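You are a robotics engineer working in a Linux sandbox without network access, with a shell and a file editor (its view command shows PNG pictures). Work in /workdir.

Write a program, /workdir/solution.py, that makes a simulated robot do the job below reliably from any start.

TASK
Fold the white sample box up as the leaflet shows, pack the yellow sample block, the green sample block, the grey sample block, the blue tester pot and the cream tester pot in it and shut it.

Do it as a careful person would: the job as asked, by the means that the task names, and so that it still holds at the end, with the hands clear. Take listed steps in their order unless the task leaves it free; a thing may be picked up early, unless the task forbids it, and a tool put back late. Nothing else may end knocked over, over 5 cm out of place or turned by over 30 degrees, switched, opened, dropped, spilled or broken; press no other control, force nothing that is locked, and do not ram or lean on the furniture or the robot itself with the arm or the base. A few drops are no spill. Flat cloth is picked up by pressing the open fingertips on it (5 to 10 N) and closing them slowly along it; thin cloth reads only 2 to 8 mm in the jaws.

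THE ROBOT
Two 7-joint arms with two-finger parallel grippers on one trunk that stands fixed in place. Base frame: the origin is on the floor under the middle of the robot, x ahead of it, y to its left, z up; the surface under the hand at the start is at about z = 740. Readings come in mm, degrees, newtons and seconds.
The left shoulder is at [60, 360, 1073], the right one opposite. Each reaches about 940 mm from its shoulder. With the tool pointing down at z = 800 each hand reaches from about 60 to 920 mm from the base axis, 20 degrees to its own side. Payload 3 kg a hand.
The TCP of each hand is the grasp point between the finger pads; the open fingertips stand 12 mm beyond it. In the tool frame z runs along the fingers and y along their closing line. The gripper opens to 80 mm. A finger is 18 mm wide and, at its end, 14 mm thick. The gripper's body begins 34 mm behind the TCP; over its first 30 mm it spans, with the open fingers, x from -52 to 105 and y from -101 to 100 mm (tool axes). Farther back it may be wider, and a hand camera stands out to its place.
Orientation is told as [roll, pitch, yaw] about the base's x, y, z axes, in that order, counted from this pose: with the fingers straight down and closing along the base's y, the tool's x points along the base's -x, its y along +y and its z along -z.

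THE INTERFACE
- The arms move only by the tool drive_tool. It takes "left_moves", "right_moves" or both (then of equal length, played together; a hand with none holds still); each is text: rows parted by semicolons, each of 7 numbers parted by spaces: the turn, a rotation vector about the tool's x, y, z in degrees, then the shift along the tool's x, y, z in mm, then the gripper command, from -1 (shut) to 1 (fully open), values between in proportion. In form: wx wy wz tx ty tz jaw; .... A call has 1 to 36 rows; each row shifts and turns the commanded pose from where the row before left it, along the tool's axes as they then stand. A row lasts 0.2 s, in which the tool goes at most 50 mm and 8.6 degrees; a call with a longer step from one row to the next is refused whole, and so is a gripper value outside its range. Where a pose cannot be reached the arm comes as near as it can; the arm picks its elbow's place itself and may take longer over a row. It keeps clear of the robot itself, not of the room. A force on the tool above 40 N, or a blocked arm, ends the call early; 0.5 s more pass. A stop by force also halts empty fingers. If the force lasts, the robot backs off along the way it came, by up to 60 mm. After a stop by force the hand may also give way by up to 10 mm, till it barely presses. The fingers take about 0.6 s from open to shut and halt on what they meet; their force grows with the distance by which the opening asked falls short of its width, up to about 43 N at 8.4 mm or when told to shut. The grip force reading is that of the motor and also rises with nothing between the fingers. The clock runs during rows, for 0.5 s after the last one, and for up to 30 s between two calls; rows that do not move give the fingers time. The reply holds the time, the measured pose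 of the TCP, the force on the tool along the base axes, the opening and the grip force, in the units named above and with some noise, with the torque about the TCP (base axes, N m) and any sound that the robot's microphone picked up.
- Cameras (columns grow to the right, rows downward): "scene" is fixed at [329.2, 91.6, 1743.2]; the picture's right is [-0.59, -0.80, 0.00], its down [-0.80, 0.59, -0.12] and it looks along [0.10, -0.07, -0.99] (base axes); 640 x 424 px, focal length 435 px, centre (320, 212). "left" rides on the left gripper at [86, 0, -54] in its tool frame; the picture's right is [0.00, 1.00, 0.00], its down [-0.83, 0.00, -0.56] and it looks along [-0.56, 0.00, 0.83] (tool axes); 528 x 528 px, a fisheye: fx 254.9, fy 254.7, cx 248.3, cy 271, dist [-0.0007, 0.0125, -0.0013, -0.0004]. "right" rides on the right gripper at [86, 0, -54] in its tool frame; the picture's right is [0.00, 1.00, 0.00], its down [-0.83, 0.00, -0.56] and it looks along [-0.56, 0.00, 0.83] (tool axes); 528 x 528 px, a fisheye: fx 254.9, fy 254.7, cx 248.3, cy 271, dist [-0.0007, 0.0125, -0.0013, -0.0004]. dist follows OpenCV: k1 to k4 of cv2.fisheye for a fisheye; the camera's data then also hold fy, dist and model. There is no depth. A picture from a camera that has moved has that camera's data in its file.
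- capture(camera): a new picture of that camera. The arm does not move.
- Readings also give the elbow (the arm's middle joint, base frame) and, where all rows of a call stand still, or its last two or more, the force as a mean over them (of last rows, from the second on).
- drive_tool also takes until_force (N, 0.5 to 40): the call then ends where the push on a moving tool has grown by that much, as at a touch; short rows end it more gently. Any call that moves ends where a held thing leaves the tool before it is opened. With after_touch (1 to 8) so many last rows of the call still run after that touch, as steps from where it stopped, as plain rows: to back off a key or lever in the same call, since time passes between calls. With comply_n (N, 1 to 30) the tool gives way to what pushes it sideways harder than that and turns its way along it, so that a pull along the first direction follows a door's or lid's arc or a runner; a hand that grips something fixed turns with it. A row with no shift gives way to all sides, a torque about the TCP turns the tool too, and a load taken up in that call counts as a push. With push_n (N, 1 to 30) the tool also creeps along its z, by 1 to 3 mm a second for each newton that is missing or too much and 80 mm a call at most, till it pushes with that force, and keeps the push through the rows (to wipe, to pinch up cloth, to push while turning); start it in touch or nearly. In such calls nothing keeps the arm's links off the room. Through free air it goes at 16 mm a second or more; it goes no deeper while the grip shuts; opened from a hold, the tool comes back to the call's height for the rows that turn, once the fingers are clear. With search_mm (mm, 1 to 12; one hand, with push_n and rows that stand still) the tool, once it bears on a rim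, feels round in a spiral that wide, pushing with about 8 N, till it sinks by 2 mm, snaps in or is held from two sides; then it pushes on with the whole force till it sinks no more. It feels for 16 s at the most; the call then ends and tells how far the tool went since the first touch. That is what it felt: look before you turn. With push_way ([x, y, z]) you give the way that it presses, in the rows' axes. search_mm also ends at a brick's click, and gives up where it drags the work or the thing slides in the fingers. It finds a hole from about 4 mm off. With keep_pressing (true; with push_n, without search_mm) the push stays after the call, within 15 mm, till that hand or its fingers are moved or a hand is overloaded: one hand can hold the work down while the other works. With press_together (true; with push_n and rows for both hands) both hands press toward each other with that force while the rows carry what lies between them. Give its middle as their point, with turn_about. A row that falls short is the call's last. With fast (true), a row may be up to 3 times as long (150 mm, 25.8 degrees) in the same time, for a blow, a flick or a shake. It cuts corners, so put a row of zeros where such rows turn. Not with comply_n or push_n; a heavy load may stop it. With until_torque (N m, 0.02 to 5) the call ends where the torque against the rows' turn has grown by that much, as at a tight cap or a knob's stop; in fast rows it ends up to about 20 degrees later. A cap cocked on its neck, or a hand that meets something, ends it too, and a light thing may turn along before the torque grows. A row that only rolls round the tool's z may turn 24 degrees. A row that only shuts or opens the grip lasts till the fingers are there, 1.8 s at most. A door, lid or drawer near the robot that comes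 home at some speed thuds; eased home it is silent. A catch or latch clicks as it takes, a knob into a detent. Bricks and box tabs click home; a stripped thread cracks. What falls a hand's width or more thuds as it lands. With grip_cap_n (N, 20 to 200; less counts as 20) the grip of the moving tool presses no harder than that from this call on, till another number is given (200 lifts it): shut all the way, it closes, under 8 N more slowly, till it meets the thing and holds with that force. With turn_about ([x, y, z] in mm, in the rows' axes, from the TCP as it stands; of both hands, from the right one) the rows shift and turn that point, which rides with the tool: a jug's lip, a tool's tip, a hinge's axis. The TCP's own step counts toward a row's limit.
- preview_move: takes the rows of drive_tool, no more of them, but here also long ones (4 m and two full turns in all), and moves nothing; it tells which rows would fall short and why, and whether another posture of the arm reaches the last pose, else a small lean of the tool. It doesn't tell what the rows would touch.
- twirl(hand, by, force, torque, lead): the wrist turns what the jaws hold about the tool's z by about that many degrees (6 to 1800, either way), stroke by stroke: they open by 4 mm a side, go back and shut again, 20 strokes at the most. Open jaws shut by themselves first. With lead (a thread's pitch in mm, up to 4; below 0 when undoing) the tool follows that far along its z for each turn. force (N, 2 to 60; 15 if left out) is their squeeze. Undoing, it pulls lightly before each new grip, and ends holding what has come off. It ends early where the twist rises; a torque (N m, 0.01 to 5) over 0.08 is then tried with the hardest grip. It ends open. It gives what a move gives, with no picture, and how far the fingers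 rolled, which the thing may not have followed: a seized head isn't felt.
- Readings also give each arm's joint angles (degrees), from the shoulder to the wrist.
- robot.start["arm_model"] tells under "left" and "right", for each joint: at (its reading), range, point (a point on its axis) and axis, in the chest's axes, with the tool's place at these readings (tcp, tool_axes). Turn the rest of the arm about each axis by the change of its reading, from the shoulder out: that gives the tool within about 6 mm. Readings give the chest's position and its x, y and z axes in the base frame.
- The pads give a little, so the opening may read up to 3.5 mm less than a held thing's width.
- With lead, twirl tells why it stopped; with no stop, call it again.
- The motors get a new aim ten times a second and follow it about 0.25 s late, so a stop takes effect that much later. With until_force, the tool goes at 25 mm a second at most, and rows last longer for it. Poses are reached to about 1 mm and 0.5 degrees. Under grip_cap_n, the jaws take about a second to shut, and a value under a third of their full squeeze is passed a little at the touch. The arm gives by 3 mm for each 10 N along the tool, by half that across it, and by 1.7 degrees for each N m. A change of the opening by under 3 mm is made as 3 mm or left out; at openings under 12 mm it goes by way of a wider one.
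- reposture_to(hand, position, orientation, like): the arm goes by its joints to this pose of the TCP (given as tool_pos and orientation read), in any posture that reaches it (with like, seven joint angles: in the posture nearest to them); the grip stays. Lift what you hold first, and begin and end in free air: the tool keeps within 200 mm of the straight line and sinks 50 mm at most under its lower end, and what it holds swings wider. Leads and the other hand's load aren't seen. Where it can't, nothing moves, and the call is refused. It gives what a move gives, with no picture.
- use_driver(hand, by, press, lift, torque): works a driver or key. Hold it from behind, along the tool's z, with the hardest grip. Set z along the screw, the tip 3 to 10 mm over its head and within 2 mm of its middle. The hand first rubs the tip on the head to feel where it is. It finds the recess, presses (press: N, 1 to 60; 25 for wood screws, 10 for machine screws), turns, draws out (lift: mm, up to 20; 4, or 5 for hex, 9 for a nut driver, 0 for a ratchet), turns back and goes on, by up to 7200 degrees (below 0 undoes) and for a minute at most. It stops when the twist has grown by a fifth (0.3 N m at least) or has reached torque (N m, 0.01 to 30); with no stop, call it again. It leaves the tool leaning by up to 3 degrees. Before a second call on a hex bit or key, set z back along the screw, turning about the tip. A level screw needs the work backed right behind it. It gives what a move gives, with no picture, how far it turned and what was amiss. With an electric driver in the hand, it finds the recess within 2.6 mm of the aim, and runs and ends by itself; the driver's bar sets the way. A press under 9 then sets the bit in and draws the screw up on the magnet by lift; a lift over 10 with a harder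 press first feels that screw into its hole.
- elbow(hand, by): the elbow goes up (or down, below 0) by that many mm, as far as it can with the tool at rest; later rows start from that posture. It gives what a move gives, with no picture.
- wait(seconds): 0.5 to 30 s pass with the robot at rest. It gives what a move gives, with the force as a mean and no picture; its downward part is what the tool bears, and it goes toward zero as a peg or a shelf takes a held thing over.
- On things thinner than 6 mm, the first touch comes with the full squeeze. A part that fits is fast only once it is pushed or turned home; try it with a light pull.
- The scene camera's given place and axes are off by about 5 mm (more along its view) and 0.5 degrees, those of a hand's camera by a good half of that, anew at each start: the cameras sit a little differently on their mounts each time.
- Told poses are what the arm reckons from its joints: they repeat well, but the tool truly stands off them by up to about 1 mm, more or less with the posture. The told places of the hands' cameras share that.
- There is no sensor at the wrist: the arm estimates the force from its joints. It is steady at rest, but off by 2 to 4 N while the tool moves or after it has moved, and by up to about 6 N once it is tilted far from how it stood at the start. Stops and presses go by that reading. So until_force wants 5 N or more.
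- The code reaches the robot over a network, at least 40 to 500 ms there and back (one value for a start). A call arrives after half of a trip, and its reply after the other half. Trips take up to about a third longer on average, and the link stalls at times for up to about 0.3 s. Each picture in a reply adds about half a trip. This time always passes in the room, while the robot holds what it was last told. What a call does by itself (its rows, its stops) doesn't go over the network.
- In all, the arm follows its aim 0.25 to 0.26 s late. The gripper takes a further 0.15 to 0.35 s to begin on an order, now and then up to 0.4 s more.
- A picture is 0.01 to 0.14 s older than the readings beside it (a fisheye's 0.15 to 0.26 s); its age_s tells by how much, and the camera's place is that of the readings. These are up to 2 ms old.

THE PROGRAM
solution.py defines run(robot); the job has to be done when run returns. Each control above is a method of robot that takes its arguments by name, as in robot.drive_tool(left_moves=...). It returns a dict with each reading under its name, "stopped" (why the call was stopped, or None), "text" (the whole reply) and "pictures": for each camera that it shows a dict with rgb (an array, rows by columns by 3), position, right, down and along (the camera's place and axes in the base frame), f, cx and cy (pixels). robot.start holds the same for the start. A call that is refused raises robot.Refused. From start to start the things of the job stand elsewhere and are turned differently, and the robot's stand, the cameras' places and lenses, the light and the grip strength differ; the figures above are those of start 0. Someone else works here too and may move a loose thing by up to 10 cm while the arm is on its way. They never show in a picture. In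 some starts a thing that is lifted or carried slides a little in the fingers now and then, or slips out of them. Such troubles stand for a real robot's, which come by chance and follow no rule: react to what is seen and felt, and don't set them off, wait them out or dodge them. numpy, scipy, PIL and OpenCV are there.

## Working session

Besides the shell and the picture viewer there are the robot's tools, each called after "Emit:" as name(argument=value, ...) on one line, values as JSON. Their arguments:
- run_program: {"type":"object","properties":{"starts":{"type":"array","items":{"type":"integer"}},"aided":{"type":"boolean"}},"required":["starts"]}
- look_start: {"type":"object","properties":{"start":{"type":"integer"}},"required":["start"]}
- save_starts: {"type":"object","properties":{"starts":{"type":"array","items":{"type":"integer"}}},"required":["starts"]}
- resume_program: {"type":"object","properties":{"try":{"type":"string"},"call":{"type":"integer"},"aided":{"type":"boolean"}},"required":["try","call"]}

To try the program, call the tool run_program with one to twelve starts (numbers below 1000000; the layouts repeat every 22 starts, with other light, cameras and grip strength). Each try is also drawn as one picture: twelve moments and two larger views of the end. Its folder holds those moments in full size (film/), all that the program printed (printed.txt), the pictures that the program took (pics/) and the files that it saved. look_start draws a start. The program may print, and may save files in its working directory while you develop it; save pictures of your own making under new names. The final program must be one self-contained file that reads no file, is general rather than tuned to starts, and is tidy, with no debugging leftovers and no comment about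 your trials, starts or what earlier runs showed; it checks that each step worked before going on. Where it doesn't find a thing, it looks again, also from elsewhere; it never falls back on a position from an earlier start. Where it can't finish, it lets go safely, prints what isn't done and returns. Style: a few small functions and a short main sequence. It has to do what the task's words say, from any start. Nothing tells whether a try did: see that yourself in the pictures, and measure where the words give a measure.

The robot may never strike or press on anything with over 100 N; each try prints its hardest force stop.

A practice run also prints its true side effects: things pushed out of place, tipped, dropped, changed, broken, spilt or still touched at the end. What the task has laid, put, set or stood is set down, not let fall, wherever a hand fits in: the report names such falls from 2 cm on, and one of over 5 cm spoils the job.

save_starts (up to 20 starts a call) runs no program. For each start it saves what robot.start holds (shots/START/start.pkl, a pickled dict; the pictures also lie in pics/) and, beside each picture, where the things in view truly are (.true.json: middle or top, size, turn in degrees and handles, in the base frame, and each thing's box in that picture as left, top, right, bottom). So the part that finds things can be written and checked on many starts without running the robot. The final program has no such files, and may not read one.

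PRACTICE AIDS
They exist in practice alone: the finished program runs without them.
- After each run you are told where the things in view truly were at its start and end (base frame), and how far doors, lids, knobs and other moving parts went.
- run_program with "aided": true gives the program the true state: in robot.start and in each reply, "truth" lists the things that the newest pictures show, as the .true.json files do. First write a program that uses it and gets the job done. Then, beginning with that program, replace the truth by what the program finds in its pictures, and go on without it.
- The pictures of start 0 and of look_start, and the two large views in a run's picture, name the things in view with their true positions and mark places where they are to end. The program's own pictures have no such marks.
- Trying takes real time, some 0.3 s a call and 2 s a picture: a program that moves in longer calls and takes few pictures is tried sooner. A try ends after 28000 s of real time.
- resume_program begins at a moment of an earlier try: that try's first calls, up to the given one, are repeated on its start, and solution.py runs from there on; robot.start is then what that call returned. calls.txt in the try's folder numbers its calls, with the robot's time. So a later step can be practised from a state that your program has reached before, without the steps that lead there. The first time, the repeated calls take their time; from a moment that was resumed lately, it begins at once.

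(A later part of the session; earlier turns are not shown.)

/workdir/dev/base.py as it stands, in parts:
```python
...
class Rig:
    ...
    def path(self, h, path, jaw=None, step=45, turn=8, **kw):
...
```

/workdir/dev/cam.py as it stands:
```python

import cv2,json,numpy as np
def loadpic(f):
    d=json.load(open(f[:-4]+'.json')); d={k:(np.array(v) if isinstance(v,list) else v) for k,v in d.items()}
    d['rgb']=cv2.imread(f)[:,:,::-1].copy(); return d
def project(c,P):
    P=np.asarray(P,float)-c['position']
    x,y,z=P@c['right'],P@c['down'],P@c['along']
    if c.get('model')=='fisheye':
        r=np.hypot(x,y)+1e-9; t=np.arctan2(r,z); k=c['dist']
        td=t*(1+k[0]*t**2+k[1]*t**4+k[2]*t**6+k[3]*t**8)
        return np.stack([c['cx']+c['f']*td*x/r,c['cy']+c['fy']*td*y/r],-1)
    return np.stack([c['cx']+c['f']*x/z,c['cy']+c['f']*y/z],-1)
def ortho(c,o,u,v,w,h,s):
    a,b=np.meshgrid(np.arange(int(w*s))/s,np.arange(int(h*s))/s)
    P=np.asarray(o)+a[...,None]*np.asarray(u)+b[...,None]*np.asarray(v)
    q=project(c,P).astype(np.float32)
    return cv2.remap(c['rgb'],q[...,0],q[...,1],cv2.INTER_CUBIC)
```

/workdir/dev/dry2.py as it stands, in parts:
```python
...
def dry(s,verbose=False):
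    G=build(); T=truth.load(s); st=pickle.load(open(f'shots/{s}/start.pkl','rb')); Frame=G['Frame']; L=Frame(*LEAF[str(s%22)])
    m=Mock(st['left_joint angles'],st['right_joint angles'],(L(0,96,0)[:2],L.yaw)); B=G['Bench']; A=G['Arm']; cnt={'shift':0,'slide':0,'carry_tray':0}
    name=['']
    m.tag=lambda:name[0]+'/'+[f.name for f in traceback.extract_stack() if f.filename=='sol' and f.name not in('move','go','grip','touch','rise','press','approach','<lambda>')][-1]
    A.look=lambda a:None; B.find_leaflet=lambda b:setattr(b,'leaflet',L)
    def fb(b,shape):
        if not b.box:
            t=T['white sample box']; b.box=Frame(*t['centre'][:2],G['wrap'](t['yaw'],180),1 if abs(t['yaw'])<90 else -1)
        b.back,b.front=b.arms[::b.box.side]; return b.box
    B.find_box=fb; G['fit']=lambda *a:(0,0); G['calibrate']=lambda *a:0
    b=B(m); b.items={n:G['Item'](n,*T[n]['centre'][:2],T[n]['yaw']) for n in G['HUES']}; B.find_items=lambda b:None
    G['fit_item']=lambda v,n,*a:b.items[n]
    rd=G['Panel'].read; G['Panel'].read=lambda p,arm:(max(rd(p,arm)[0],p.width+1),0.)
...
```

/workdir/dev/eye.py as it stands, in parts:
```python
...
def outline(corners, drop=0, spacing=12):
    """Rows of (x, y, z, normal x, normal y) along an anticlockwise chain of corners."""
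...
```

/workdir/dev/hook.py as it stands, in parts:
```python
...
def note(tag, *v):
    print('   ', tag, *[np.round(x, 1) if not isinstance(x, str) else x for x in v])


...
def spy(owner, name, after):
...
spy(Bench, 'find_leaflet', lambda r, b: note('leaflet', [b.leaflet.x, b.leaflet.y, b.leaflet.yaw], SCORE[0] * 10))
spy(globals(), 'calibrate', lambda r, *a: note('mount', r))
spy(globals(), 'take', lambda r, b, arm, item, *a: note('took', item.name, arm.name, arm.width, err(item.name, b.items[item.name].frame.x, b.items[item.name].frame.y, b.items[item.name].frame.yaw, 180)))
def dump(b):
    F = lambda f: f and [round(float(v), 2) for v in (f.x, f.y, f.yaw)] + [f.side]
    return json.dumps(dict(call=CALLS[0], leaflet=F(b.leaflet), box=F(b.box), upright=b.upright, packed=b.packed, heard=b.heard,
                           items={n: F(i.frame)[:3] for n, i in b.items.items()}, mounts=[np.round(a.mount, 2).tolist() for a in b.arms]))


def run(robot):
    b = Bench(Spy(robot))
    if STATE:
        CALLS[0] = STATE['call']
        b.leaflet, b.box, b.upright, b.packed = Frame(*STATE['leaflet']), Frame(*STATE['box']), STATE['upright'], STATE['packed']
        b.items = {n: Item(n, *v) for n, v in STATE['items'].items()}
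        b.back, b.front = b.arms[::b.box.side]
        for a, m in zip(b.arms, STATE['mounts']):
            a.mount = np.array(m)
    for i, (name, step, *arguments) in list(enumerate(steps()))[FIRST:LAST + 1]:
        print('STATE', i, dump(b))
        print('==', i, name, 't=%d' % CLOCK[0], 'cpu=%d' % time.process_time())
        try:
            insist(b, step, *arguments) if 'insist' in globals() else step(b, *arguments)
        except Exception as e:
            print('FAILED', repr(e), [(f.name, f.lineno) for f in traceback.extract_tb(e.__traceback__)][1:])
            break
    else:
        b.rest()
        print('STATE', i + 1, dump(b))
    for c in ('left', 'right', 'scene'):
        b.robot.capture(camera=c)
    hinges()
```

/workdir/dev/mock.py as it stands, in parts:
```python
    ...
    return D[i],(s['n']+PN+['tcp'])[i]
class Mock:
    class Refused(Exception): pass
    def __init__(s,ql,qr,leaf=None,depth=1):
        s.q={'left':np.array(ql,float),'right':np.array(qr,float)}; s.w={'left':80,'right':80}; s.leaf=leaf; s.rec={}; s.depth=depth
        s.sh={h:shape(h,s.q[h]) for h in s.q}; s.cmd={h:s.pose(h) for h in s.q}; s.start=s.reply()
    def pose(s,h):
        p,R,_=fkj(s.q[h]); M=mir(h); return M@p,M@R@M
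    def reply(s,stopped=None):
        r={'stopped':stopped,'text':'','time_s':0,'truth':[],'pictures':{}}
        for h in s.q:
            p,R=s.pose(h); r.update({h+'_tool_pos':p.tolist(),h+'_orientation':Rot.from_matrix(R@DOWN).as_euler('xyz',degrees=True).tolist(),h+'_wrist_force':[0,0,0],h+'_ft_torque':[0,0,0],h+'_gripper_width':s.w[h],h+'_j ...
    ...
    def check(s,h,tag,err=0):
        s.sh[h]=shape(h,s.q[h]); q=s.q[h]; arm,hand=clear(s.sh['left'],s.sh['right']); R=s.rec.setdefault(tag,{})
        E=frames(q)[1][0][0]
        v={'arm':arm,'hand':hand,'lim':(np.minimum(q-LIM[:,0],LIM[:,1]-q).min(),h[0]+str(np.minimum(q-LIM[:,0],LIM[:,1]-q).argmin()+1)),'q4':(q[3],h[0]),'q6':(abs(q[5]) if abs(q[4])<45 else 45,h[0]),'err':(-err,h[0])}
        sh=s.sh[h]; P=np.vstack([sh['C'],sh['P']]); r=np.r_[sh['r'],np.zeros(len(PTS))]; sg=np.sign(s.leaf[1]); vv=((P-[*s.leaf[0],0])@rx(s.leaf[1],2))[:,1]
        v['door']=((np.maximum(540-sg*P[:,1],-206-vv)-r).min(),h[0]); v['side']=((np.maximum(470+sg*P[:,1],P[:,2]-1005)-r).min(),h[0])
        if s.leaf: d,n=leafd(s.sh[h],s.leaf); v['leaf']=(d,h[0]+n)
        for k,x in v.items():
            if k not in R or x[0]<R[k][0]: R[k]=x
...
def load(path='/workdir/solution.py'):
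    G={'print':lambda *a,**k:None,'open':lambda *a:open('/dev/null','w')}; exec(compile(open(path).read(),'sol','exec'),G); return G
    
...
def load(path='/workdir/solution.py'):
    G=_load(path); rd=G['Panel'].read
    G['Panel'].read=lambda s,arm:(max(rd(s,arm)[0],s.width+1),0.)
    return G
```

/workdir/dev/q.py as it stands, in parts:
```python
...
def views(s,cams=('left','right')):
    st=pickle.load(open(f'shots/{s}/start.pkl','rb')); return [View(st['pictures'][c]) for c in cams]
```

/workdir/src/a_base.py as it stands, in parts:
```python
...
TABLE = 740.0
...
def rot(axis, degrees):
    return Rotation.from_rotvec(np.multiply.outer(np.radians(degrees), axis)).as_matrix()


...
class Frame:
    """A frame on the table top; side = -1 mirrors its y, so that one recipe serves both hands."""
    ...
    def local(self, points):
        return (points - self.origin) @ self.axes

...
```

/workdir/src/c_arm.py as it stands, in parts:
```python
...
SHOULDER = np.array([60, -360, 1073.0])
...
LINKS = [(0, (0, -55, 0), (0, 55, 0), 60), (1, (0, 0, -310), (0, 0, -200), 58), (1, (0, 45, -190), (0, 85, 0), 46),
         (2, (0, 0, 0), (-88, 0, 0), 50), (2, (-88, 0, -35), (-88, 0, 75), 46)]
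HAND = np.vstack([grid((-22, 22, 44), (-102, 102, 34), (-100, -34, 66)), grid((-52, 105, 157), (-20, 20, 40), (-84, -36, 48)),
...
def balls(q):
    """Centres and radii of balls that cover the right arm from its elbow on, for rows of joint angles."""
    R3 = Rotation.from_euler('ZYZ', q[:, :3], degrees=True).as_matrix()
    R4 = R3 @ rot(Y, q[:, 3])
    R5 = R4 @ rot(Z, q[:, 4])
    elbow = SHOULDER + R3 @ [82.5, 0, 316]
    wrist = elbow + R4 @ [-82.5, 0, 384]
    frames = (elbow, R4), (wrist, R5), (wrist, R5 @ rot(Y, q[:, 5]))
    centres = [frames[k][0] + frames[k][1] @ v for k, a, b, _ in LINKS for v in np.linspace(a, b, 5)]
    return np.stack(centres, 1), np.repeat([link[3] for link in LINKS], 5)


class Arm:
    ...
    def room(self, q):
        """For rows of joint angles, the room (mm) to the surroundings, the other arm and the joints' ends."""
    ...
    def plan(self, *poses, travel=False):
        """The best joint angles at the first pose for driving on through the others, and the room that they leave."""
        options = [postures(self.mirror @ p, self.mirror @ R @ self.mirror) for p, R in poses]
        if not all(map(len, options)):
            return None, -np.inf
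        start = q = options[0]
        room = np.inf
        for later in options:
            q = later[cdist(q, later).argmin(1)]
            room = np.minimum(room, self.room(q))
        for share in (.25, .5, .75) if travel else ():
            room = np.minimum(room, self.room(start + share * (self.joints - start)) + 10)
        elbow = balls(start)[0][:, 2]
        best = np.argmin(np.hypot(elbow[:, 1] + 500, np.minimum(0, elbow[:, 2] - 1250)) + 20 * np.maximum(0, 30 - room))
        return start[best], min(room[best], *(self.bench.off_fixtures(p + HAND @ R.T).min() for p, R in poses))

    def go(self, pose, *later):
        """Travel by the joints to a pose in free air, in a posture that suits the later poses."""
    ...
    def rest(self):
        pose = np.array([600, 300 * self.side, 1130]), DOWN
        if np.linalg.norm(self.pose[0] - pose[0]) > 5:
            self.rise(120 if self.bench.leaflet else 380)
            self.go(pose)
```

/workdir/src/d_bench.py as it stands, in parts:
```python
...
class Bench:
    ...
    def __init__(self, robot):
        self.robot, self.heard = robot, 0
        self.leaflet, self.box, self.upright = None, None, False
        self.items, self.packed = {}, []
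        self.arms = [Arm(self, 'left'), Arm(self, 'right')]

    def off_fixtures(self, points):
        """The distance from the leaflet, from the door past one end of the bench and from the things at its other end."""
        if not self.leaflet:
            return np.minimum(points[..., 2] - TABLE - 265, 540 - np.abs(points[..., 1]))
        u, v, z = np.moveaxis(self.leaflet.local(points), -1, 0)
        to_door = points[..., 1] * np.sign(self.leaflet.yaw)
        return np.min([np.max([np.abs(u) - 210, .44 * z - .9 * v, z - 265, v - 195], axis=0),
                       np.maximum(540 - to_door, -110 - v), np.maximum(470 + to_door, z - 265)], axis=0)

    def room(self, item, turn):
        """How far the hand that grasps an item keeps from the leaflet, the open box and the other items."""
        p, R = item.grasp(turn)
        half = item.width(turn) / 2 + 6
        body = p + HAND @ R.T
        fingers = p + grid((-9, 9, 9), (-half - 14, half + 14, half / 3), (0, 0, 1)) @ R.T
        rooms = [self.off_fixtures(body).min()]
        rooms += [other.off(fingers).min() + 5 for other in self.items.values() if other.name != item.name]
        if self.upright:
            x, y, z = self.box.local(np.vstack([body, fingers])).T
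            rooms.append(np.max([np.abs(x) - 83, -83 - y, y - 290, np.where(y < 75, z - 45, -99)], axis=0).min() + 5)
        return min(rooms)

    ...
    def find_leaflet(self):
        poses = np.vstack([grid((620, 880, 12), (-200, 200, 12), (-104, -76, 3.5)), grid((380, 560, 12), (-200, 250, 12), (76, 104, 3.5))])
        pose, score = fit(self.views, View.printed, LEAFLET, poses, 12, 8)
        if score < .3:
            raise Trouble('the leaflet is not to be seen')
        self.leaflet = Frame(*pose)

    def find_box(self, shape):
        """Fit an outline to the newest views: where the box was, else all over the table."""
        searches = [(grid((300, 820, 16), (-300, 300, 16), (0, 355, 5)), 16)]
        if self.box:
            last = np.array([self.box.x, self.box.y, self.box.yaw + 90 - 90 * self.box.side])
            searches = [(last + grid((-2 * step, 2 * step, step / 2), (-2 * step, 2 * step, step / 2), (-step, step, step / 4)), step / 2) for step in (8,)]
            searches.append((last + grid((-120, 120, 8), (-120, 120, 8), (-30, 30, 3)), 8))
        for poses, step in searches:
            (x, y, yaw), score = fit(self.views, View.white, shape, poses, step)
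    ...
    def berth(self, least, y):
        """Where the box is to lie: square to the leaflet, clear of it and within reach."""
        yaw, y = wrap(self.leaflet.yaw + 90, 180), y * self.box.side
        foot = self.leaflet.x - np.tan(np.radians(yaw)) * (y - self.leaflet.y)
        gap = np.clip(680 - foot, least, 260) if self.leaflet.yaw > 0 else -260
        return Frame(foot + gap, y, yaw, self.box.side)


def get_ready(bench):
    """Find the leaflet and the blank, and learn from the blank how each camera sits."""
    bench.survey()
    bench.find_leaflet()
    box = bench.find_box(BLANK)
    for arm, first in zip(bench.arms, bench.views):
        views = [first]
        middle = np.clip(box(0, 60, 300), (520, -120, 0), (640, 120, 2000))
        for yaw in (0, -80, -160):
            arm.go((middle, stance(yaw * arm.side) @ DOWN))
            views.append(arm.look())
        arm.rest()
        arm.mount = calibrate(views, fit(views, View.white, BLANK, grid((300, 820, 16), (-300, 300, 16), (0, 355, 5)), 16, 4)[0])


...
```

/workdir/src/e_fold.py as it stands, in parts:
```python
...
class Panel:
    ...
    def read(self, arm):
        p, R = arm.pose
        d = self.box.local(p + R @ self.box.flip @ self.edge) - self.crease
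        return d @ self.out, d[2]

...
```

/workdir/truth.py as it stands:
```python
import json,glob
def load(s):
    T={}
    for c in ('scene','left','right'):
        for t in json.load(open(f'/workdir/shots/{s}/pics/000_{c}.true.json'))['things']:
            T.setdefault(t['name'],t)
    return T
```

View /workdir/runs/052_start12/film.png

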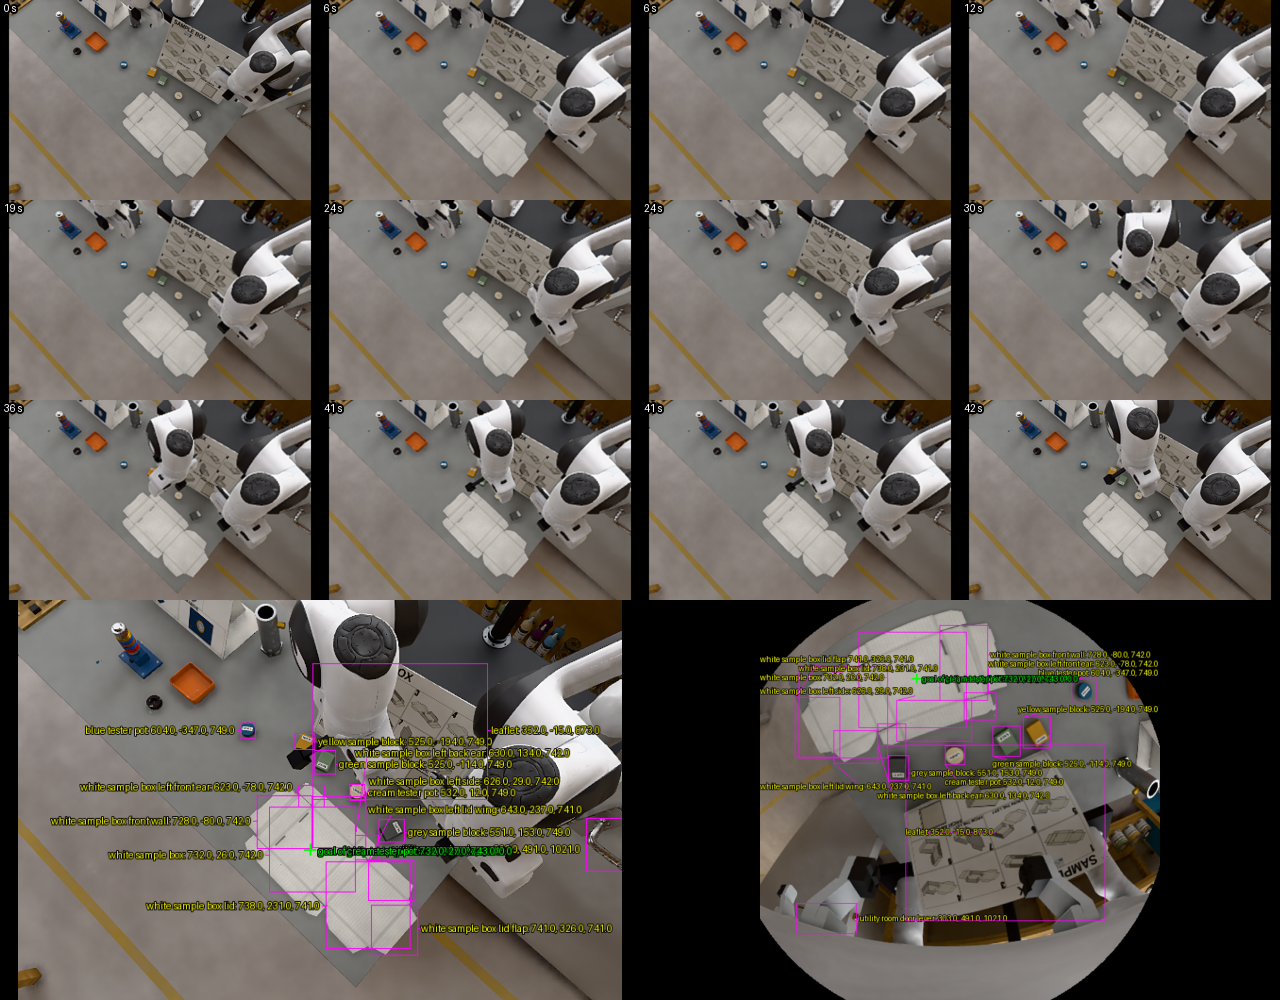

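```bash
cd /workdir && python3 - <<'EOF'
import cv2,numpy as np,pickle,sys
sys.path.insert(0,'dev')
from cam import *
for s in (1,5,12,13,20):
    st=pickle.load(open(f'shots/{s}/start.pkl','rb')); print(s,st['left_elbow'],st['left_tool_pos'],st['left_joint angles'])
ims=[]
for f in ('runs/052_start12/pics/010_left.png','runs/052_start12/pics/019_left.png','runs/052_start12/pics/037_right.png'):
    c=loadpic(f); im=c['rgb'][:,:,::-1].copy()
    for x,y in ((243,392),(283,392)):
        q=project(c,[(x,y,z) for z in range(0,2000,50)]).astype(int)
        for p in q: cv2.circle(im,tuple(p),1,(0,0,255),-1)
    ims.append(im)
c=loadpic('shots/12/pics/000_scene.png') if 0 else loadpic('runs/052_start12/pics/000_scene.png')
cv2.imwrite('v/s.png',np.hstack(ims))
EOF
```

```text
1 [153.0, 351.0, 1386.0] [575.1, 307.8, 976.7] [4.9, 2.0, 0.9, 131.1, -0.1, 47.0, 5.8]
5 [181.1, 343.8, 1376.1] [632.0, 270.5, 1035.8] [4.8, 7.2, 4.2, 114.8, -0.6, 58.0, 9.3]
12 [54.0, 352.0, 1399.0] [445.4, 192.6, 986.5] [17.0, -15.1, 6.5, 148.8, 2.3, 46.2, 21.6]
13 [214.9, 303.0, 1355.0] [624.7, 126.6, 987.3] [17.9, 15.7, 4.8, 110.6, -1.6, 53.8, 23.5]
20 [-22.0, 356.9, 1389.1] [407.8, 315.2, 993.2] [2.7, -29.2, 4.9, 160.0, 3.0, 49.1, 4.9]
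```

View /workdir/v/s.png

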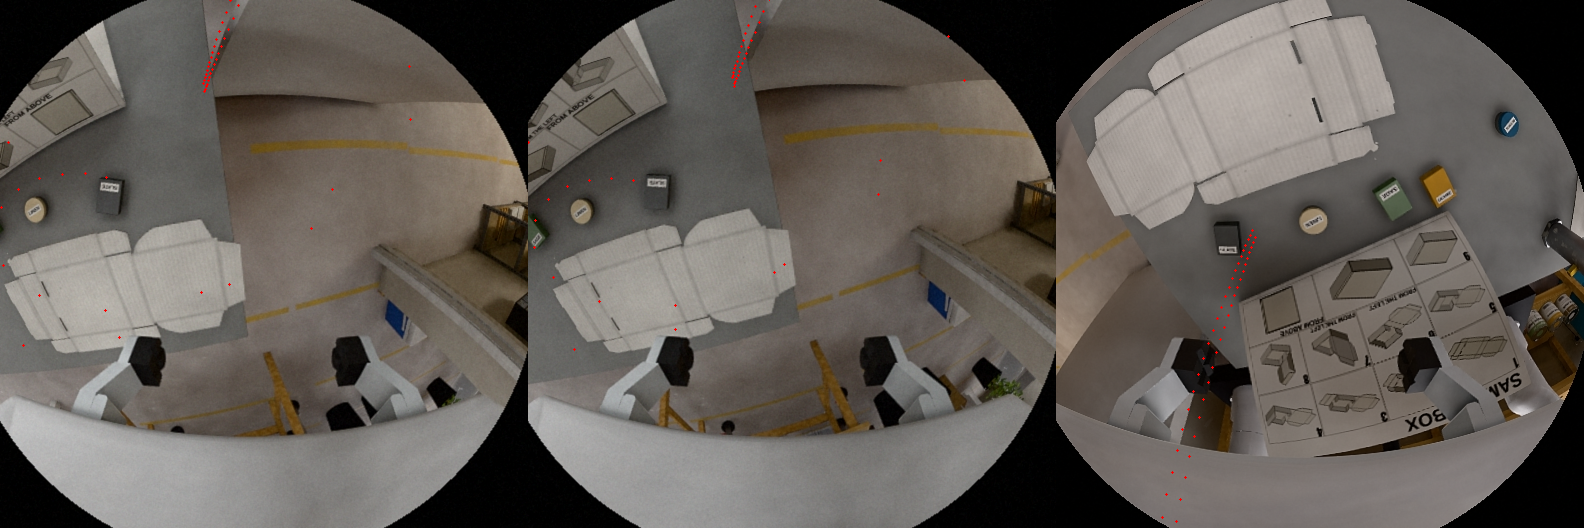

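```bash
cd /workdir
python3 - <<'EOF'
import re
p='src/d_bench.py'; s=open(p).read()
a=s.index('    def off_fixtures'); b=s.index('    def room(self, item')
s=s[:a]+'''    def off_fixtures(self, points):
        """The distance from the leaflet, from the door past one end of the bench and from the things at its other end."""
        x, y, _ = np.moveaxis(points, -1, 0)
        if not self.leaflet:
            return np.minimum(points[..., 2] - TABLE - 265, np.maximum(390 - np.abs(y), np.abs(x - 290) - 50))
        u, v, z = np.moveaxis(self.leaflet.local(points), -1, 0)
        way = np.sign(self.leaflet.yaw)
        door = np.hypot(np.maximum(0, 390 - way * y), np.maximum(0, np.abs(x + 187 * way - self.leaflet(0, 0, 0)[0]) - 30))
        return np.min([np.max([np.abs(u) - 210, .44 * z - .9 * v, z - 265, v - 195], axis=0),
                       door, np.maximum(470 + way * y, z - 265)], axis=0)

'''+s[b:]
s=s.replace("self.leaflet(0, 0, 0)[0]","self.leaflet.x")
open(p,'w').write(s)
p='src/c_arm.py'; s=open(p).read()
s=s.replace("(2, (0, 0, 0), (-88, 0, 0), 50), (2, (-88, 0, -35), (-88, 0, 75), 46)]","(2, (0, 0, 0), (-88, 0, 0), 50), (2, (-88, 0, -35), (-88, 0, 75), 46), (3, (0, 0, 180), (40, 0, 310), 58)]")
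s=s.replace("(wrist, R5 @ rot(Y, q[:, 5]))\n","(wrist, R5 @ rot(Y, q[:, 5])), (SHOULDER, R3)\n").replace("cover the right arm from its elbow on,","cover the right arm,")
s=s.replace("for share in (.25, .5, .75) if travel","for share in (.2, .4, .6, .8) if travel")
open(p,'w').write(s)
p='dev/mock.py'; s=open(p).read()
s=s.replace("v['door']=((np.maximum(540-sg*P[:,1],-206-vv)-r).min(),h[0])","v['door']=((np.hypot(np.maximum(0,392-sg*P[:,1]),np.maximum(0,np.abs(P[:,0]+90*sg-s.leaf[0][0])-22))-r).min(),h[0])")
open(p,'w').write(s)
EOF
grep -n "def spheres" -A16 dev/ik.py
cat > dev/dry3.py <<'EOF'
import sys,json,pickle; sys.path[:0]=['.','dev']
import numpy as np,glob
from mock import Mock
from multiprocessing import Pool
SRC=compile(''.join(open(f).read() for f in sorted(glob.glob('src/[a-e]_*.py'))),'sol','exec')
st=pickle.load(open('shots/12/start.pkl','rb'))
NEED={'arm':15,'hand':5,'lim':3,'q4':32,'q6':5,'leaf':5,'door':10}
def one(a):
    i,leaf,side,gap,y=a
    G={'note':lambda *a:None}; exec(SRC,G); Frame=G['Frame']; L=Frame(*leaf)
    m=Mock(st['left_joint angles'],st['right_joint angles'],(L(0,96,0)[:2],L.yaw)); m.tag=lambda:'x'
    b=G['Bench'](m); b.leaflet=L; yaw=G['wrap'](L.yaw+90,180); Y=y*side
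    b.box=Frame(L.x-np.tan(np.radians(yaw))*(Y-L.y)+gap*np.sign(L.yaw),Y,yaw,side); b.back,b.front=b.arms[::side]
    rd=G['Panel'].read; G['Panel'].read=lambda p,arm:(max(rd(p,arm)[0],p.width+1),0.)
    G['prepare']=lambda *a:b.box; b.rest(); m.rec={}
    n,f,*args=G['steps']()[i]
    try: f(b,*args); b.rest()
    except G['Trouble'] as e: return '%9s'%('T'+str(e)[4])
    R=m.rec['x']
    if R['err'][0]<-.5: return '%9s'%'err'
    k=min(NEED,key=lambda k:R[k][0]-NEED[k]); return '%9s'%('%s%+d'%(k,R[k][0]-NEED[k]))
if __name__=='__main__':
    ops,leafs,gaps,ys=map(eval,sys.argv[1:5])
    with Pool(2) as P:
        for i in ops:
            print('op',i,' y:',ys,'(side +1 | side -1)')
            for leaf in leafs:
                for gap in gaps:
                    r=P.map(one,[(i,leaf,side,gap,y) for side in (1,-1) for y in ys]); n=len(ys)
                    print(leaf[0],gap,''.join(r[:n]),' |',''.join(r[n:]))
EOF
export OMP_NUM_THREADS=1; time python3 dev/dry3.py "[1]" "[(447,-2,98),(502,42,98)]" "[205,230]" "[-80,-50,-25,0]"; python3 dev/dry3.py "[2]" "[(447,-2,98),(502,42,98)]" "[150,180,210]" "[-110,-80,-50,-25]"
```

```text
36:def spheres(h, q, n=6):
37-    F = frames(q); P = []; r = []; nm = []
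38-    for k, a, b, rad, name in CAPS:
39-        for v in np.linspace(a, b, n):
40-            P.append(F[k][0] + F[k][1] @ v); r.append(rad); nm.append(name)
41-    return np.stack(P, 1) @ mir(h), np.array(r), nm
op 1  y: [-80, -50, -25, 0] (side +1 | side -1)
447 205    hand+1   hand-2  hand-10       Tr  |        Tl  door-10   door-6   door+3
447 230    hand+1   hand-6  hand-15       Tr  |        Tl   door-9   door-6   hand-5
502 205   hand-15   hand-3  hand-15       Tr  |        Tl       Tl       Tl  hand-11
502 230        Tl       Tr  hand-11       Tr  |        Tr       Tr       Tl       Tl
op 2  y: [-110, -80, -50, -25] (side +1 | side -1)
447 150    hand+4   hand+4   hand+4   hand+4  |        Tl       Tl       Tl       Tl
447 180     arm+1    arm+1   hand+4   hand+4  |        Tl       Tl       Tl       Tl
447 210        Tr    arm+0    arm+3    arm+2  |        Tl       Tl       Tl       Tl
502 150        Tr    arm+0    arm+2    arm+2  |        Tl       Tl       Tl       Tl
502 180        Tr       Tr       Tr       Tr  |        Tl       Tl       Tl       Tl
502 210        Tr       Tr       Tr       Tr  |        Tl       Tl       Tl       Tl
real	0m6.943s
user	0m11.164s
sys	0m0.737s
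```

```bash
cd /workdir && python3 -c "
import truth
print([(s,truth.load(s)['white sample box']['yaw']) for s in range(22)])"
cat > dev/why.py <<'EOF'
import numpy as np
from scipy.spatial.distance import cdist
def install(G):
    A=G['Arm']; go=A.go
    def go2(self,pose,*later):
        try: go(self,pose,*later)
        except G['Trouble']:
            poses=(pose,*later); opts=[G['postures'](self.mirror@p,self.mirror@R@self.mirror) for p,R in poses]
            print('  no room',self.name,np.round(pose[0]),[len(o) for o in opts])
            if all(map(len,opts)):
                q=st=opts[0]; parts=[]
                def comp(q):
                    other=self.bench.arms[self.side>0]; c,r=G['balls'](q); c,o=c@self.mirror,G['balls'](other.joints[None])[0][0]@other.mirror
                    ap=cdist(c.reshape(-1,3),o).reshape(len(q),len(r),-1)-r; L=G['LIMITS']
                    return np.array([(self.bench.off_fixtures(c)-r).min(1),(ap.min(2)-10-r).min(1),3*np.minimum(q-L[0],L[1]-q).min(1),3*(q[:,3]-30),3*(125-abs(q[:,4])),10+1.5*abs(q[:,5])])
                for l in opts: q=l[cdist(q,l).argmin(1)]; parts.append(comp(q))
                P=np.min(parts,0); T=np.min([comp(st+s*(self.joints-st)) for s in (.2,.4,.6,.8)],0)+10
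                print('   hand',[round(self.bench.off_fixtures(p+G['HAND']@R.T).min()) for p,R in poses],'now',self.joints.round())
                for i in np.argsort(-np.minimum(P,T+5).min(0))[:12:4]: print('   q',st[i].round(),'elbow',(G['balls'](st[i:i+1])[0][0,2]@self.mirror).round(),'fix/arm/lim/q4/q5/q6',P[:,i].round(),'travel',T[:,i].round())
            raise
    A.go=go2
EOF
sed -i "s/^    G\['prepare'\]=lambda \*a:b.box;/    WHY and why.install(G)\n    G['prepare']=lambda *a:b.box;/; s/^from mock import Mock/from mock import Mock\nimport why; WHY=len(sys.argv)>5/" dev/dry3.py
export OMP_NUM_THREADS=1; python3 -u dev/dry3.py "[2]" "[(447,-2,98)]" "[180]" "[-25]" why;  python3 -u dev/dry3.py "[1]" "[(502,42,98)]" "[205]" "[-50]" why
```

```text
[(0, -19.0), (1, 164.0), (2, 159.0), (3, 144.0), (4, -2.0), (5, 0.0), (6, -165.0), (7, -168.0), (8, 142.0), (9, -13.0), (10, -155.0), (11, 154.0), (12, -2.0), (13, 9.0), (14, -170.0), (15, -179.0), (16, -161.0), (17, -157.0), (18, -159.0), (19, -15.0), (20, -10.0), (21, 159.0)]
op 2  y: [-25] (side +1 | side -1)
  no room left [715.  61. 851.] [68, 68, 106]
   hand [219, 177, 108] now [ 102.   18. -103.  113.   18.   72.   -7.]
   q [  9.  44.  16.  90.   5.  42. -65.] elbow [ 331.  294. 1243.] fix/arm/lim/q4/q5/q6 [  1.  -1. 132. 168. 354.  48.] travel [ 45.  38. 190. 203. 339.  92.]
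   q [ 18.  43.   6.  89.  15.  43. -71.] elbow [ 321.  268. 1246.] fix/arm/lim/q4/q5/q6 [ 22. -10. 134. 167. 317.  50.] travel [ 58.  46. 192. 202. 333.  93.]
   q [ 27.  44.  -6.  89.  27.  45. -77.] elbow [ 310.  240. 1245.] fix/arm/lim/q4/q5/q6 [ 41. -17. 135. 165. 289.  53.] travel [ 76.  57. 192. 201. 311.  96.]
447 180    hand+4  |        Tl
op 1  y: [-50] (side +1 | side -1)
  no room left [608.  59. 851.] [140, 144, 78]
   hand [62, 20, 107] now [ 100.   20. -102.  112.   21.   73.   -9.]
   q [ 12.  29.  16. 119.   9.  23. -65.] elbow [ 273.  291. 1311.] fix/arm/lim/q4/q5/q6 [-10.  -9. 141. 204. 348.  31.] travel [ 28.  60. 180. 261. 330.  70.]
   q [ 21.  28.   8. 118.  18.  24. -71.] elbow [ 263.  271. 1313.] fix/arm/lim/q4/q5/q6 [ 10. -20. 144. 203. 315.  33.] travel [ 43.  59. 181. 261. 325.  71.]
   q [  5.  30.  23. 119.   1.  23. -59.] elbow [ 281.  309. 1308.] fix/arm/lim/q4/q5/q6 [-28.   3. 141. 205. 368.  31.] travel [ 16.  61. 179. 261. 335.  69.]
502 205    hand-3  |        Tl
```

```bash
cd /workdir && python3 - <<'EOF'
p='src/d_bench.py'; s=open(p).read()
s=s.replace("np.maximum(0, 390 - way * y)","np.maximum(0, self.end + 60 - way * y)")
s=s.replace("self.leaflet, self.box, self.upright = None, None, False","self.leaflet, self.end, self.box, self.upright = None, None, None, False")
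s=s.replace("""        self.leaflet = Frame(*pose)
""","""        self.leaflet = Frame(*pose)

    def find_end(self):
        \"\"\"How far to the side the bench ends; past that end, the floor shows redder than the top.\"\"\"
        way, ends = np.sign(self.leaflet.yaw), np.arange(300, 560, 4)
        view = self.views[int(way < 0)]
        poses = np.array([(self.leaflet.x + 150 * way, way * end, 90 - 90 * way) for end in ends])
        steps = view.steps(view.hue @ [-4, 4], outline([(200, 0, 0), (-200, 0, 0)]), poses, 5)
        self.end = ends[np.nansum(steps, 1).argmax()]
""")
s=s.replace("""    bench.find_leaflet()
""","""    bench.find_leaflet()
    bench.find_end()
""")
open(p,'w').write(s)
p='dev/mock.py'; s=open(p).read()
s=s.replace("392-sg*P[:,1]","s.door-sg*P[:,1]").replace("class Mock:\n","class Mock:\n    door=392\n"); open(p,'w').write(s)
p='dev/dry3.py'; s=open(p).read()
s=s.replace("L=Frame(*leaf)","L=Frame(*leaf[:3])").replace("b.leaflet=L;","b.leaflet=L; m.door=leaf[3]+(100 if side<0 and leaf[3]<400 else 0); b.end=m.door-62;"); open(p,'w').write(s)
p='dev/dry2.py'; s=open(p).read()
s=s.replace("    A.look=lambda a:None;","    m.door={12:392,13:442,5:492,1:542,20:542}.get(s%22,392); B.find_end=lambda b:setattr(b,'end',m.door-62); import why; why.install(G)\n    A.look=lambda a:None;"); open(p,'w').write(s)
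p='dev/hook.py'; s=open(p).read()
s=s.replace("leaflet=F(b.leaflet),","leaflet=F(b.leaflet), end=b.end and float(b.end),").replace("        b.items = {n","        b.end = STATE['end']\n        b.items = {n").replace("spy(globals(), 'calibrate'","spy(Bench, 'find_end', lambda r, b: note('end', b.end))\nspy(globals(), 'calibrate'"); open(p,'w').write(s)
EOF
export OMP_NUM_THREADS=1; L="[(447,-2,98,392),(502,42,98,492)]"
python3 dev/dry3.py "[1]" $L "[200,220]" "[-90,-70,-50,-25]"; python3 dev/dry3.py "[2]" $L "[150,170]" "[-90,-70,-50,-25]"; python3 dev/dry3.py "[3,4,5]" $L "[170,195]" "[-70,-40,-5,25]";  python3 dev/dry3.py "[7,8]" $L "[170,195]" "[-140,-120,-100,-70]"; python3 dev/dry3.py "[9]" $L "[220,240]" "[-160,-130,-100,-70]"; python3 dev/dry3.py "[10]" $L "[150,185]" "[-130,-100,-70,-40]";  python3 dev/dry3.py "[17]" $L "[190,220]" "[-150,-120,-90,-60]"
```

```text
op 1  y: [-90, -70, -50, -25] (side +1 | side -1)
447 200    hand+4   hand+1   hand-2  hand-10  |   door-12  door-12       Tl       Tl
447 220    hand+1   hand-2   hand-6  hand-10  |        Tl       Tl       Tl       Tl
502 200        Tl       Tl       Tl       Tl  |        Tl       Tl   door-8   door-9
502 220        Tl       Tl       Tl       Tl  |        Tr       Tl       Tl       Tl
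op 2  y: [-90, -70, -50, -25] (side +1 | side -1)
447 150    hand+4   hand+4   hand+4   hand+4  |        Tl       Tl       Tl       Tl
447 170     arm+1   hand+4   hand+4   hand+4  |        Tl       Tl       Tl       Tl
502 150        Tl       Tl  door-18  door-13  |        Tl       Tl       Tl       Tl
502 170        Tl       Tl       Tl       Tr  |        Tl       Tl       Tl       Tl
op 3  y: [-70, -40, -5, 25] (side +1 | side -1)
447 170    leaf+0   leaf+0   leaf+0   leaf+0  |        Tl       Tl       Tl       Tl
447 195      q6+6     q6+7     q6+8    lim+9  |        Tl       Tl       Tl       Tl
502 170   door-10   door-8   door-5   door-4  |        Tl       Tl       Tl       Tl
502 195        Tr       Tr       Tr       Tr  |        Tl       Tl       Tl       Tl
op 4  y: [-70, -40, -5, 25] (side +1 | side -1)
447 170    leaf+0   leaf+0   leaf+0   leaf+0  |        Tl       Tl       Tl       Tl
447 195     q6+18    lim+7    lim+7    lim+7  |        Tl       Tl       Tl       Tl
502 170        Tl       Tl       Tl       Tl  |        Tr       Tr   door-9  door-11
502 195        Tl       Tl       Tl       Tl  |        Tr       Tr       Tr       Tr
op 5  y: [-70, -40, -5, 25] (side +1 | side -1)
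447 170    hand+9   hand+9   hand+9   hand+9  |        Tl       Tl       Tl       Tl
447 195    hand+9   hand+9   hand+9   hand+9  |        Tl       Tl       Tl       Tl
502 170        Tl  door-20  door-15   door-9  |        Tl       Tl       Tl       Tl
502 195        Tl       Tl       Tl  door-18  |        Tl       Tl       Tl       Tl
op 7  y: [-140, -120, -100, -70] (side +1 | side -1)
447 170   door+16  door+17  door+20  door+14  |        Tl       Tl       Tl       Tl
447 195   door+25  door+27  door+18  door+26  |        Tl       Tl       Tl       Tl
502 170   door-12  door-10   door-8   door-7  |    door-2   door-2   door-3   door-4
502 195   door-19  door-17  door-16  door-14  |   door-10  door-11  door-11  door-12
op 8  y: [-140, -120, -100, -70] (side +1 | side -1)
447 170     arm+0    arm-5       Tl       Tl  |        Tl       Tl       Tl       Tl
447 195     arm+1    arm-6   arm-11       Tl  |        Tl       Tl       Tl       Tl
502 170   door-12  door-10  door-10   door-9  |        Tl       Tl       Tl       Tl
502 195   door-20  door-19  door-18       Tl  |        Tl       Tl       Tl       Tl
op 9  y: [-160, -130, -100, -70] (side +1 | side -1)
447 220    door-5  door-15       Tl       Tl  |        Tl       Tl       Tl       Tl
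447 240   door-14  door-23       Tl       Tl  |        Tl       Tl       Tl       Tl
502 220        Tl       Tl       Tl       Tr  |        Tl       Tl       Tl       Tl
502 240        Tl       Tl       Tr       Tr  |        Tl       Tl       Tl       Tl
op 10  y: [-130, -100, -70, -40] (side +1 | side -1)
447 150        Tl       Tl       Tl       Tl  |        Tl       Tl       Tl       Tl
447 185        Tl       Tl       Tl       Tl  |        Tl       Tl       Tl       Tl
502 150        Tl       Tl       Tl       Tl  |        Tl       Tl       Tl       Tl
502 185        Tl       Tl       Tl       Tl  |        Tl       Tl       Tl       Tl
op 17  y: [-150, -120, -90, -60] (side +1 | side -1)
447 190    arm+11    arm+9   arm+11  hand+15  |   door-11  door-13       Tl       Tl
447 220   hand+15   arm+13   arm+12   arm+14  |        Tl       Tl       Tl       Tl
502 190    door+0   door+0   door+0   door+3  |    door-5   door-2   door-3   door-5
502 220        Tl  door-10  door-12   door-9  |   door-14  door-13  door-14  door-15
```

```bash
cd /workdir && python3 - <<'EOF'
p='src/d_bench.py'; s=open(p).read()
a=s.index("        door = np.hypot("); b=s.index("\n",a)
s=s[:a]+"""        before = way * (x - self.leaflet.x) + 160
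        door = np.hypot(np.maximum(0, self.end + 60 - way * y - .3 * np.minimum(0, before + 60)), np.maximum(0, before))"""+s[b:]
open(p,'w').write(s)
p='src/c_arm.py'; s=open(p).read()
s=s.replace(", (3, (0, 0, 180), (40, 0, 310), 58)]","]").replace(", (SHOULDER, R3)\n","\n").replace("cover the right arm,","cover the right arm from its elbow on,")
open(p,'w').write(s)
EOF
grep -n "^CAPS" -A4 dev/ik.py
export OMP_NUM_THREADS=1; L="[(447,-2,98,392),(502,42,98,492)]"
python3 dev/dry3.py "[1]" $L "[200]" "[-90,-70,-50,-25]"; python3 dev/dry3.py "[2]" $L "[150]" "[-90,-70,-50,-25]"; python3 dev/dry3.py "[3,4,5]" $L "[175]" "[-70,-40,-5,25]";  python3 dev/dry3.py "[7,8]" $L "[175]" "[-160,-140,-120,-100]"; python3 dev/dry3.py "[9]" $L "[220]" "[-190,-160,-130,-100]"; python3 dev/dry3.py "[10]" $L "[140]" "[-190,-160,-130,-100]";  python3 dev/dry3.py "[17]" $L "[190]" "[-150,-120,-90,-60]"
```

```text
34:CAPS = [(0, (0, 0, 0), (0, 0, 250), 65, 'upper'), (1, (0, -55, 0), (0, 55, 0), 60, 'elbow'), (2, (0, 0, -310), (0, 0, -200), 58, 'fore'),
35-        (2, (0, 45, -190), (0, 85, 0), 46, 'plate'), (3, (0, -5, 0), (-88, 0, 0), 50, 'l6'), (3, (-88, 0, -35), (-88, 0, 75), 46, 'l7')]
36-def spheres(h, q, n=6):
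37-    F = frames(q); P = []; r = []; nm = []
38-    for k, a, b, rad, name in CAPS:
op 1  y: [-90, -70, -50, -25] (side +1 | side -1)
op 2  y: [-90, -70, -50, -25] (side +1 | side -1)
op 3  y: [-70, -40, -5, 25] (side +1 | side -1)
op 7  y: [-160, -140, -120, -100] (side +1 | side -1)
op 9  y: [-190, -160, -130, -100] (side +1 | side -1)
op 10  y: [-190, -160, -130, -100] (side +1 | side -1)
op 17  y: [-150, -120, -90, -60] (side +1 | side -1)Traceback (most recent call last):
  File "/workdir/dev/dry3.py", line 31, in <module>
    r=P.map(one,[(i,leaf,side,gap,y) for side in (1,-1) for y in ys]); n=len(ys)
    return self._map_async(func, iterable, mapstar, chunksize).get()
           ~~~~~~~~~~~~~~~~~~~~~~~~~~~~~~~~~~~~~~~~~~~~~~~~~~~~~~~^^
    raise self._value
multiprocessing.pool.MaybeEncodingError: Error sending result: '<multiprocessing.pool.ExceptionWithTraceback object at 0x7f24dad86270>'. Reason: 'PicklingError("Can't pickle <class 'Trouble'>: attribute lookup Trouble on builtins failed")'
Traceback (most recent call last):
  File "/workdir/dev/dry3.py", line 31, in <module>
    r=P.map(one,[(i,leaf,side,gap,y) for side in (1,-1) for y in ys]); n=len(ys)
multiprocessing.pool.MaybeEncodingError: Error sending result: '<multiprocessing.pool.ExceptionWithTraceback object at 0x7fb75578a270>'. Reason: 'PicklingError("Can't pickle <class 'Trouble'>: attribute lookup Trouble on builtins failed")'
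Traceback (most recent call last):
  File "/workdir/dev/dry3.py", line 31, in <module>
    r=P.map(one,[(i,leaf,side,gap,y) for side in (1,-1) for y in ys]); n=len(ys)
multiprocessing.pool.MaybeEncodingError: Error sending result: '<multiprocessing.pool.ExceptionWithTraceback object at 0x7f74acb7e270>'. Reason: 'PicklingError("Can't pickle <class 'Trouble'>: attribute lookup Trouble on builtins failed")'
Traceback (most recent call last):
  File "/workdir/dev/dry3.py", line 31, in <module>
    r=P.map(one,[(i,leaf,side,gap,y) for side in (1,-1) for y in ys]); n=len(ys)
multiprocessing.pool.MaybeEncodingError: Error sending result: '<multiprocessing.pool.ExceptionWithTraceback object at 0x7f72cd6e2270>'. Reason: 'PicklingError("Can't pickle <class 'Trouble'>: attribute lookup Trouble on builtins failed")'
Traceback (most recent call last):
  File "/workdir/dev/dry3.py", line 31, in <module>
    r=P.map(one,[(i,leaf,side,gap,y) for side in (1,-1) for y in ys]); n=len(ys)
multiprocessing.pool.MaybeEncodingError: Error sending result: '<multiprocessing.pool.ExceptionWithTraceback object at 0x7f5a2b57e270>'. Reason: 'PicklingError("Can't pickle <class 'Trouble'>: attribute lookup Trouble on builtins failed")'
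Traceback (most recent call last):
  File "/workdir/dev/dry3.py", line 31, in <module>
    r=P.map(one,[(i,leaf,side,gap,y) for side in (1,-1) for y in ys]); n=len(ys)
multiprocessing.pool.MaybeEncodingError: Error sending result: '<multiprocessing.pool.ExceptionWithTraceback object at 0x7f51394da270>'. Reason: 'PicklingError("Can't pickle <class 'Trouble'>: attribute lookup Trouble on builtins failed")'
Traceback (most recent call last):
  File "/workdir/dev/dry3.py", line 31, in <module>
    r=P.map(one,[(i,leaf,side,gap,y) for side in (1,-1) for y in ys]); n=len(ys)
multiprocessing.pool.MaybeEncodingError: Error sending result: '<multiprocessing.pool.ExceptionWithTraceback object at 0x7f6e286de270>'. Reason: 'PicklingError("Can't pickle <class 'Trouble'>: attribute lookup Trouble on builtins failed")'
```

```bash
cd /workdir && python3 - <<'EOF'
p='src/c_arm.py'; s=open(p).read()
s=s.replace("""        for share in (.2, .4, .6, .8) if travel else ():
            room = np.minimum(room, self.room(start + share * (self.joints - start)) + 10)
""","""        for share in (.2, .4, .6, .8) if travel else ():
            slack = max(10, 15 - self.room(self.joints[None])[0] * share)
            room = np.minimum(room, self.room(start + share * (self.joints - start)) + slack)
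""")
open(p,'w').write(s)
p='dev/dry3.py'; s=open(p).read()
s=s.replace(" b.rest(); m.rec={}\n","\n").replace("    try: f(b,*args)","    try: b.rest(); m.rec={}; f(b,*args)"); open(p,'w').write(s)
EOF
cat > d3 <<'EOF'
#!/bin/bash
OMP_NUM_THREADS=1 python3 -u /workdir/dev/dry3.py "$@" 2>&1 | tail -40
EOF
chmod +x d3; L="[(447,-2,98,392),(502,42,98,492)]"
./d3 "[1]" $L "[200]" "[-90,-70,-50,-25]"; ./d3 "[2]" $L "[150]" "[-90,-70,-50,-25]"; ./d3 "[3,4,5]" $L "[175]" "[-70,-40,-5,25]";  ./d3 "[7,8]" $L "[175]" "[-160,-140,-120,-100]"; ./d3 "[9]" $L "[220]" "[-190,-160,-130,-100]"; ./d3 "[10]" $L "[140]" "[-190,-160,-130,-100]";  ./d3 "[17]" $L "[190]" "[-150,-120,-90,-60]"
```

```text
op 1  y: [-90, -70, -50, -25] (side +1 | side -1)
447 200        Tl       Tl       Tl       Tl  |    door-2   door-4   door-6   door-6
502 200        Tl       Tl       Tl       Tl  |        Tl       Tl   hand-4   hand-8
op 2  y: [-90, -70, -50, -25] (side +1 | side -1)
447 150        Tl       Tl       Tl       Tl  |        Tl       Tl       Tl       Tl
502 150        Tl       Tl       Tl   door+0  |        Tl       Tl       Tl       Tl
op 3  y: [-70, -40, -5, 25] (side +1 | side -1)
447 175        Tl       Tl       Tl       Tl  |        Tl       Tl       Tl       Tl
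502 175        Tl       Tl       Tl       Tr  |        Tl       Tl       Tl       Tl
op 4  y: [-70, -40, -5, 25] (side +1 | side -1)
447 175        Tl       Tl       Tl       Tl  |   door-10  door-12  door-15       Tl
502 175        Tl       Tl       Tl       Tl  |        Tl       Tl       Tl       Tl
op 5  y: [-70, -40, -5, 25] (side +1 | side -1)
447 175        Tl       Tl       Tl       Tl  |        Tl       Tl       Tl       Tl
502 175        Tl       Tl       Tl       Tl  |        Tl       Tl       Tl       Tl
op 7  y: [-160, -140, -120, -100] (side +1 | side -1)
447 175        Tl       Tl       Tl       Tl  |    door-4   door-5   door-6   door-7
502 175        Tl       Tl       Tl       Tl  |    door+5   door+3   door+1   door+0
op 8  y: [-160, -140, -120, -100] (side +1 | side -1)
447 175        Tl       Tl       Tl       Tl  |        Tl       Tl       Tl       Tl
502 175        Tl       Tl       Tl       Tl  |        Tl       Tl       Tl       Tl
op 9  y: [-190, -160, -130, -100] (side +1 | side -1)
447 220        Tl       Tl       Tl       Tl  |        Tl       Tl       Tl       Tl
502 220        Tl       Tl       Tl       Tl  |        Tl       Tl       Tl       Tl
op 10  y: [-190, -160, -130, -100] (side +1 | side -1)
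447 140        Tl       Tl       Tl       Tl  |        Tl       Tl       Tl       Tl
502 140        Tl       Tl       Tl       Tl  |        Tl       Tl       Tl       Tl
op 17  y: [-150, -120, -90, -60] (side +1 | side -1)
447 190        Tl       Tl       Tl       Tl  |    door+0   door-2   door-4   door-6
502 190    door+6   door+9  door+11  door+13  |    door+8   door+5   door+2   door+0
```

```bash
cd /workdir && ./d3 "[7]" "[(447,-2,98,392),(502,42,98,492)]" "[175]" "[-120]" why
```

```text
op 7  y: [-120] (side +1 | side -1)
  no room left [ 600  300 1130] [174]
   hand [219] now [ 17. -15.   6. 149.   2.  46.  22.]
   q [  80.   67. -111.  108.   61.  101.  -35.] elbow [ 184.   97. 1222.] fix/arm/lim/q4/q5/q6 [110. 188.  95. 233. 191. 162.] travel [-32. 262. 110. 268. 236. 106.]
   q [  86.   53. -106.  109.   50.   91.  -29.] elbow [ 157.  127. 1280.] fix/arm/lim/q4/q5/q6 [173. 232. 137. 238. 224. 146.] travel [-32. 285. 109. 271. 263. 103.]
   q [  90.   42. -103.  110.   41.   83.  -23.] elbow [ 140.  163. 1321.] fix/arm/lim/q4/q5/q6 [150. 276. 172. 241. 253. 135.] travel [-34. 309. 109. 274. 286. 100.]
447 175        Tl  |    door-6
  no room left [665. 127. 851.] [124, 124, 124, 124, 124, 124, 124, 124]
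   hand [124, 82, 82, 82, 82, 82, 82, 82] now [-108.    7.  117.  113.   -6.   70.   11.]
   q [ 28.  32. -10. 110.  41.  36. -95.] elbow [ 276.  260. 1297.] fix/arm/lim/q4/q5/q6 [106. 339. 165. 226. 238.  53.] travel [ -4. 376. 195. 251. 290.  84.]
   q [ 16.  32.   3. 111.  31.  32. -89.] elbow [ 286.  291. 1298.] fix/arm/lim/q4/q5/q6 [ 87. 347. 166. 229. 269.  47.] travel [ -4. 378. 194. 253. 314.  80.]
   q [  9.  32.  11. 111.  25.  31. -85.] elbow [ 291.  308. 1298.] fix/arm/lim/q4/q5/q6 [ 70. 353. 164. 232. 298.  44.] travel [ -8. 382. 194. 254. 330.  78.]
502 175        Tl  |    door+1
```

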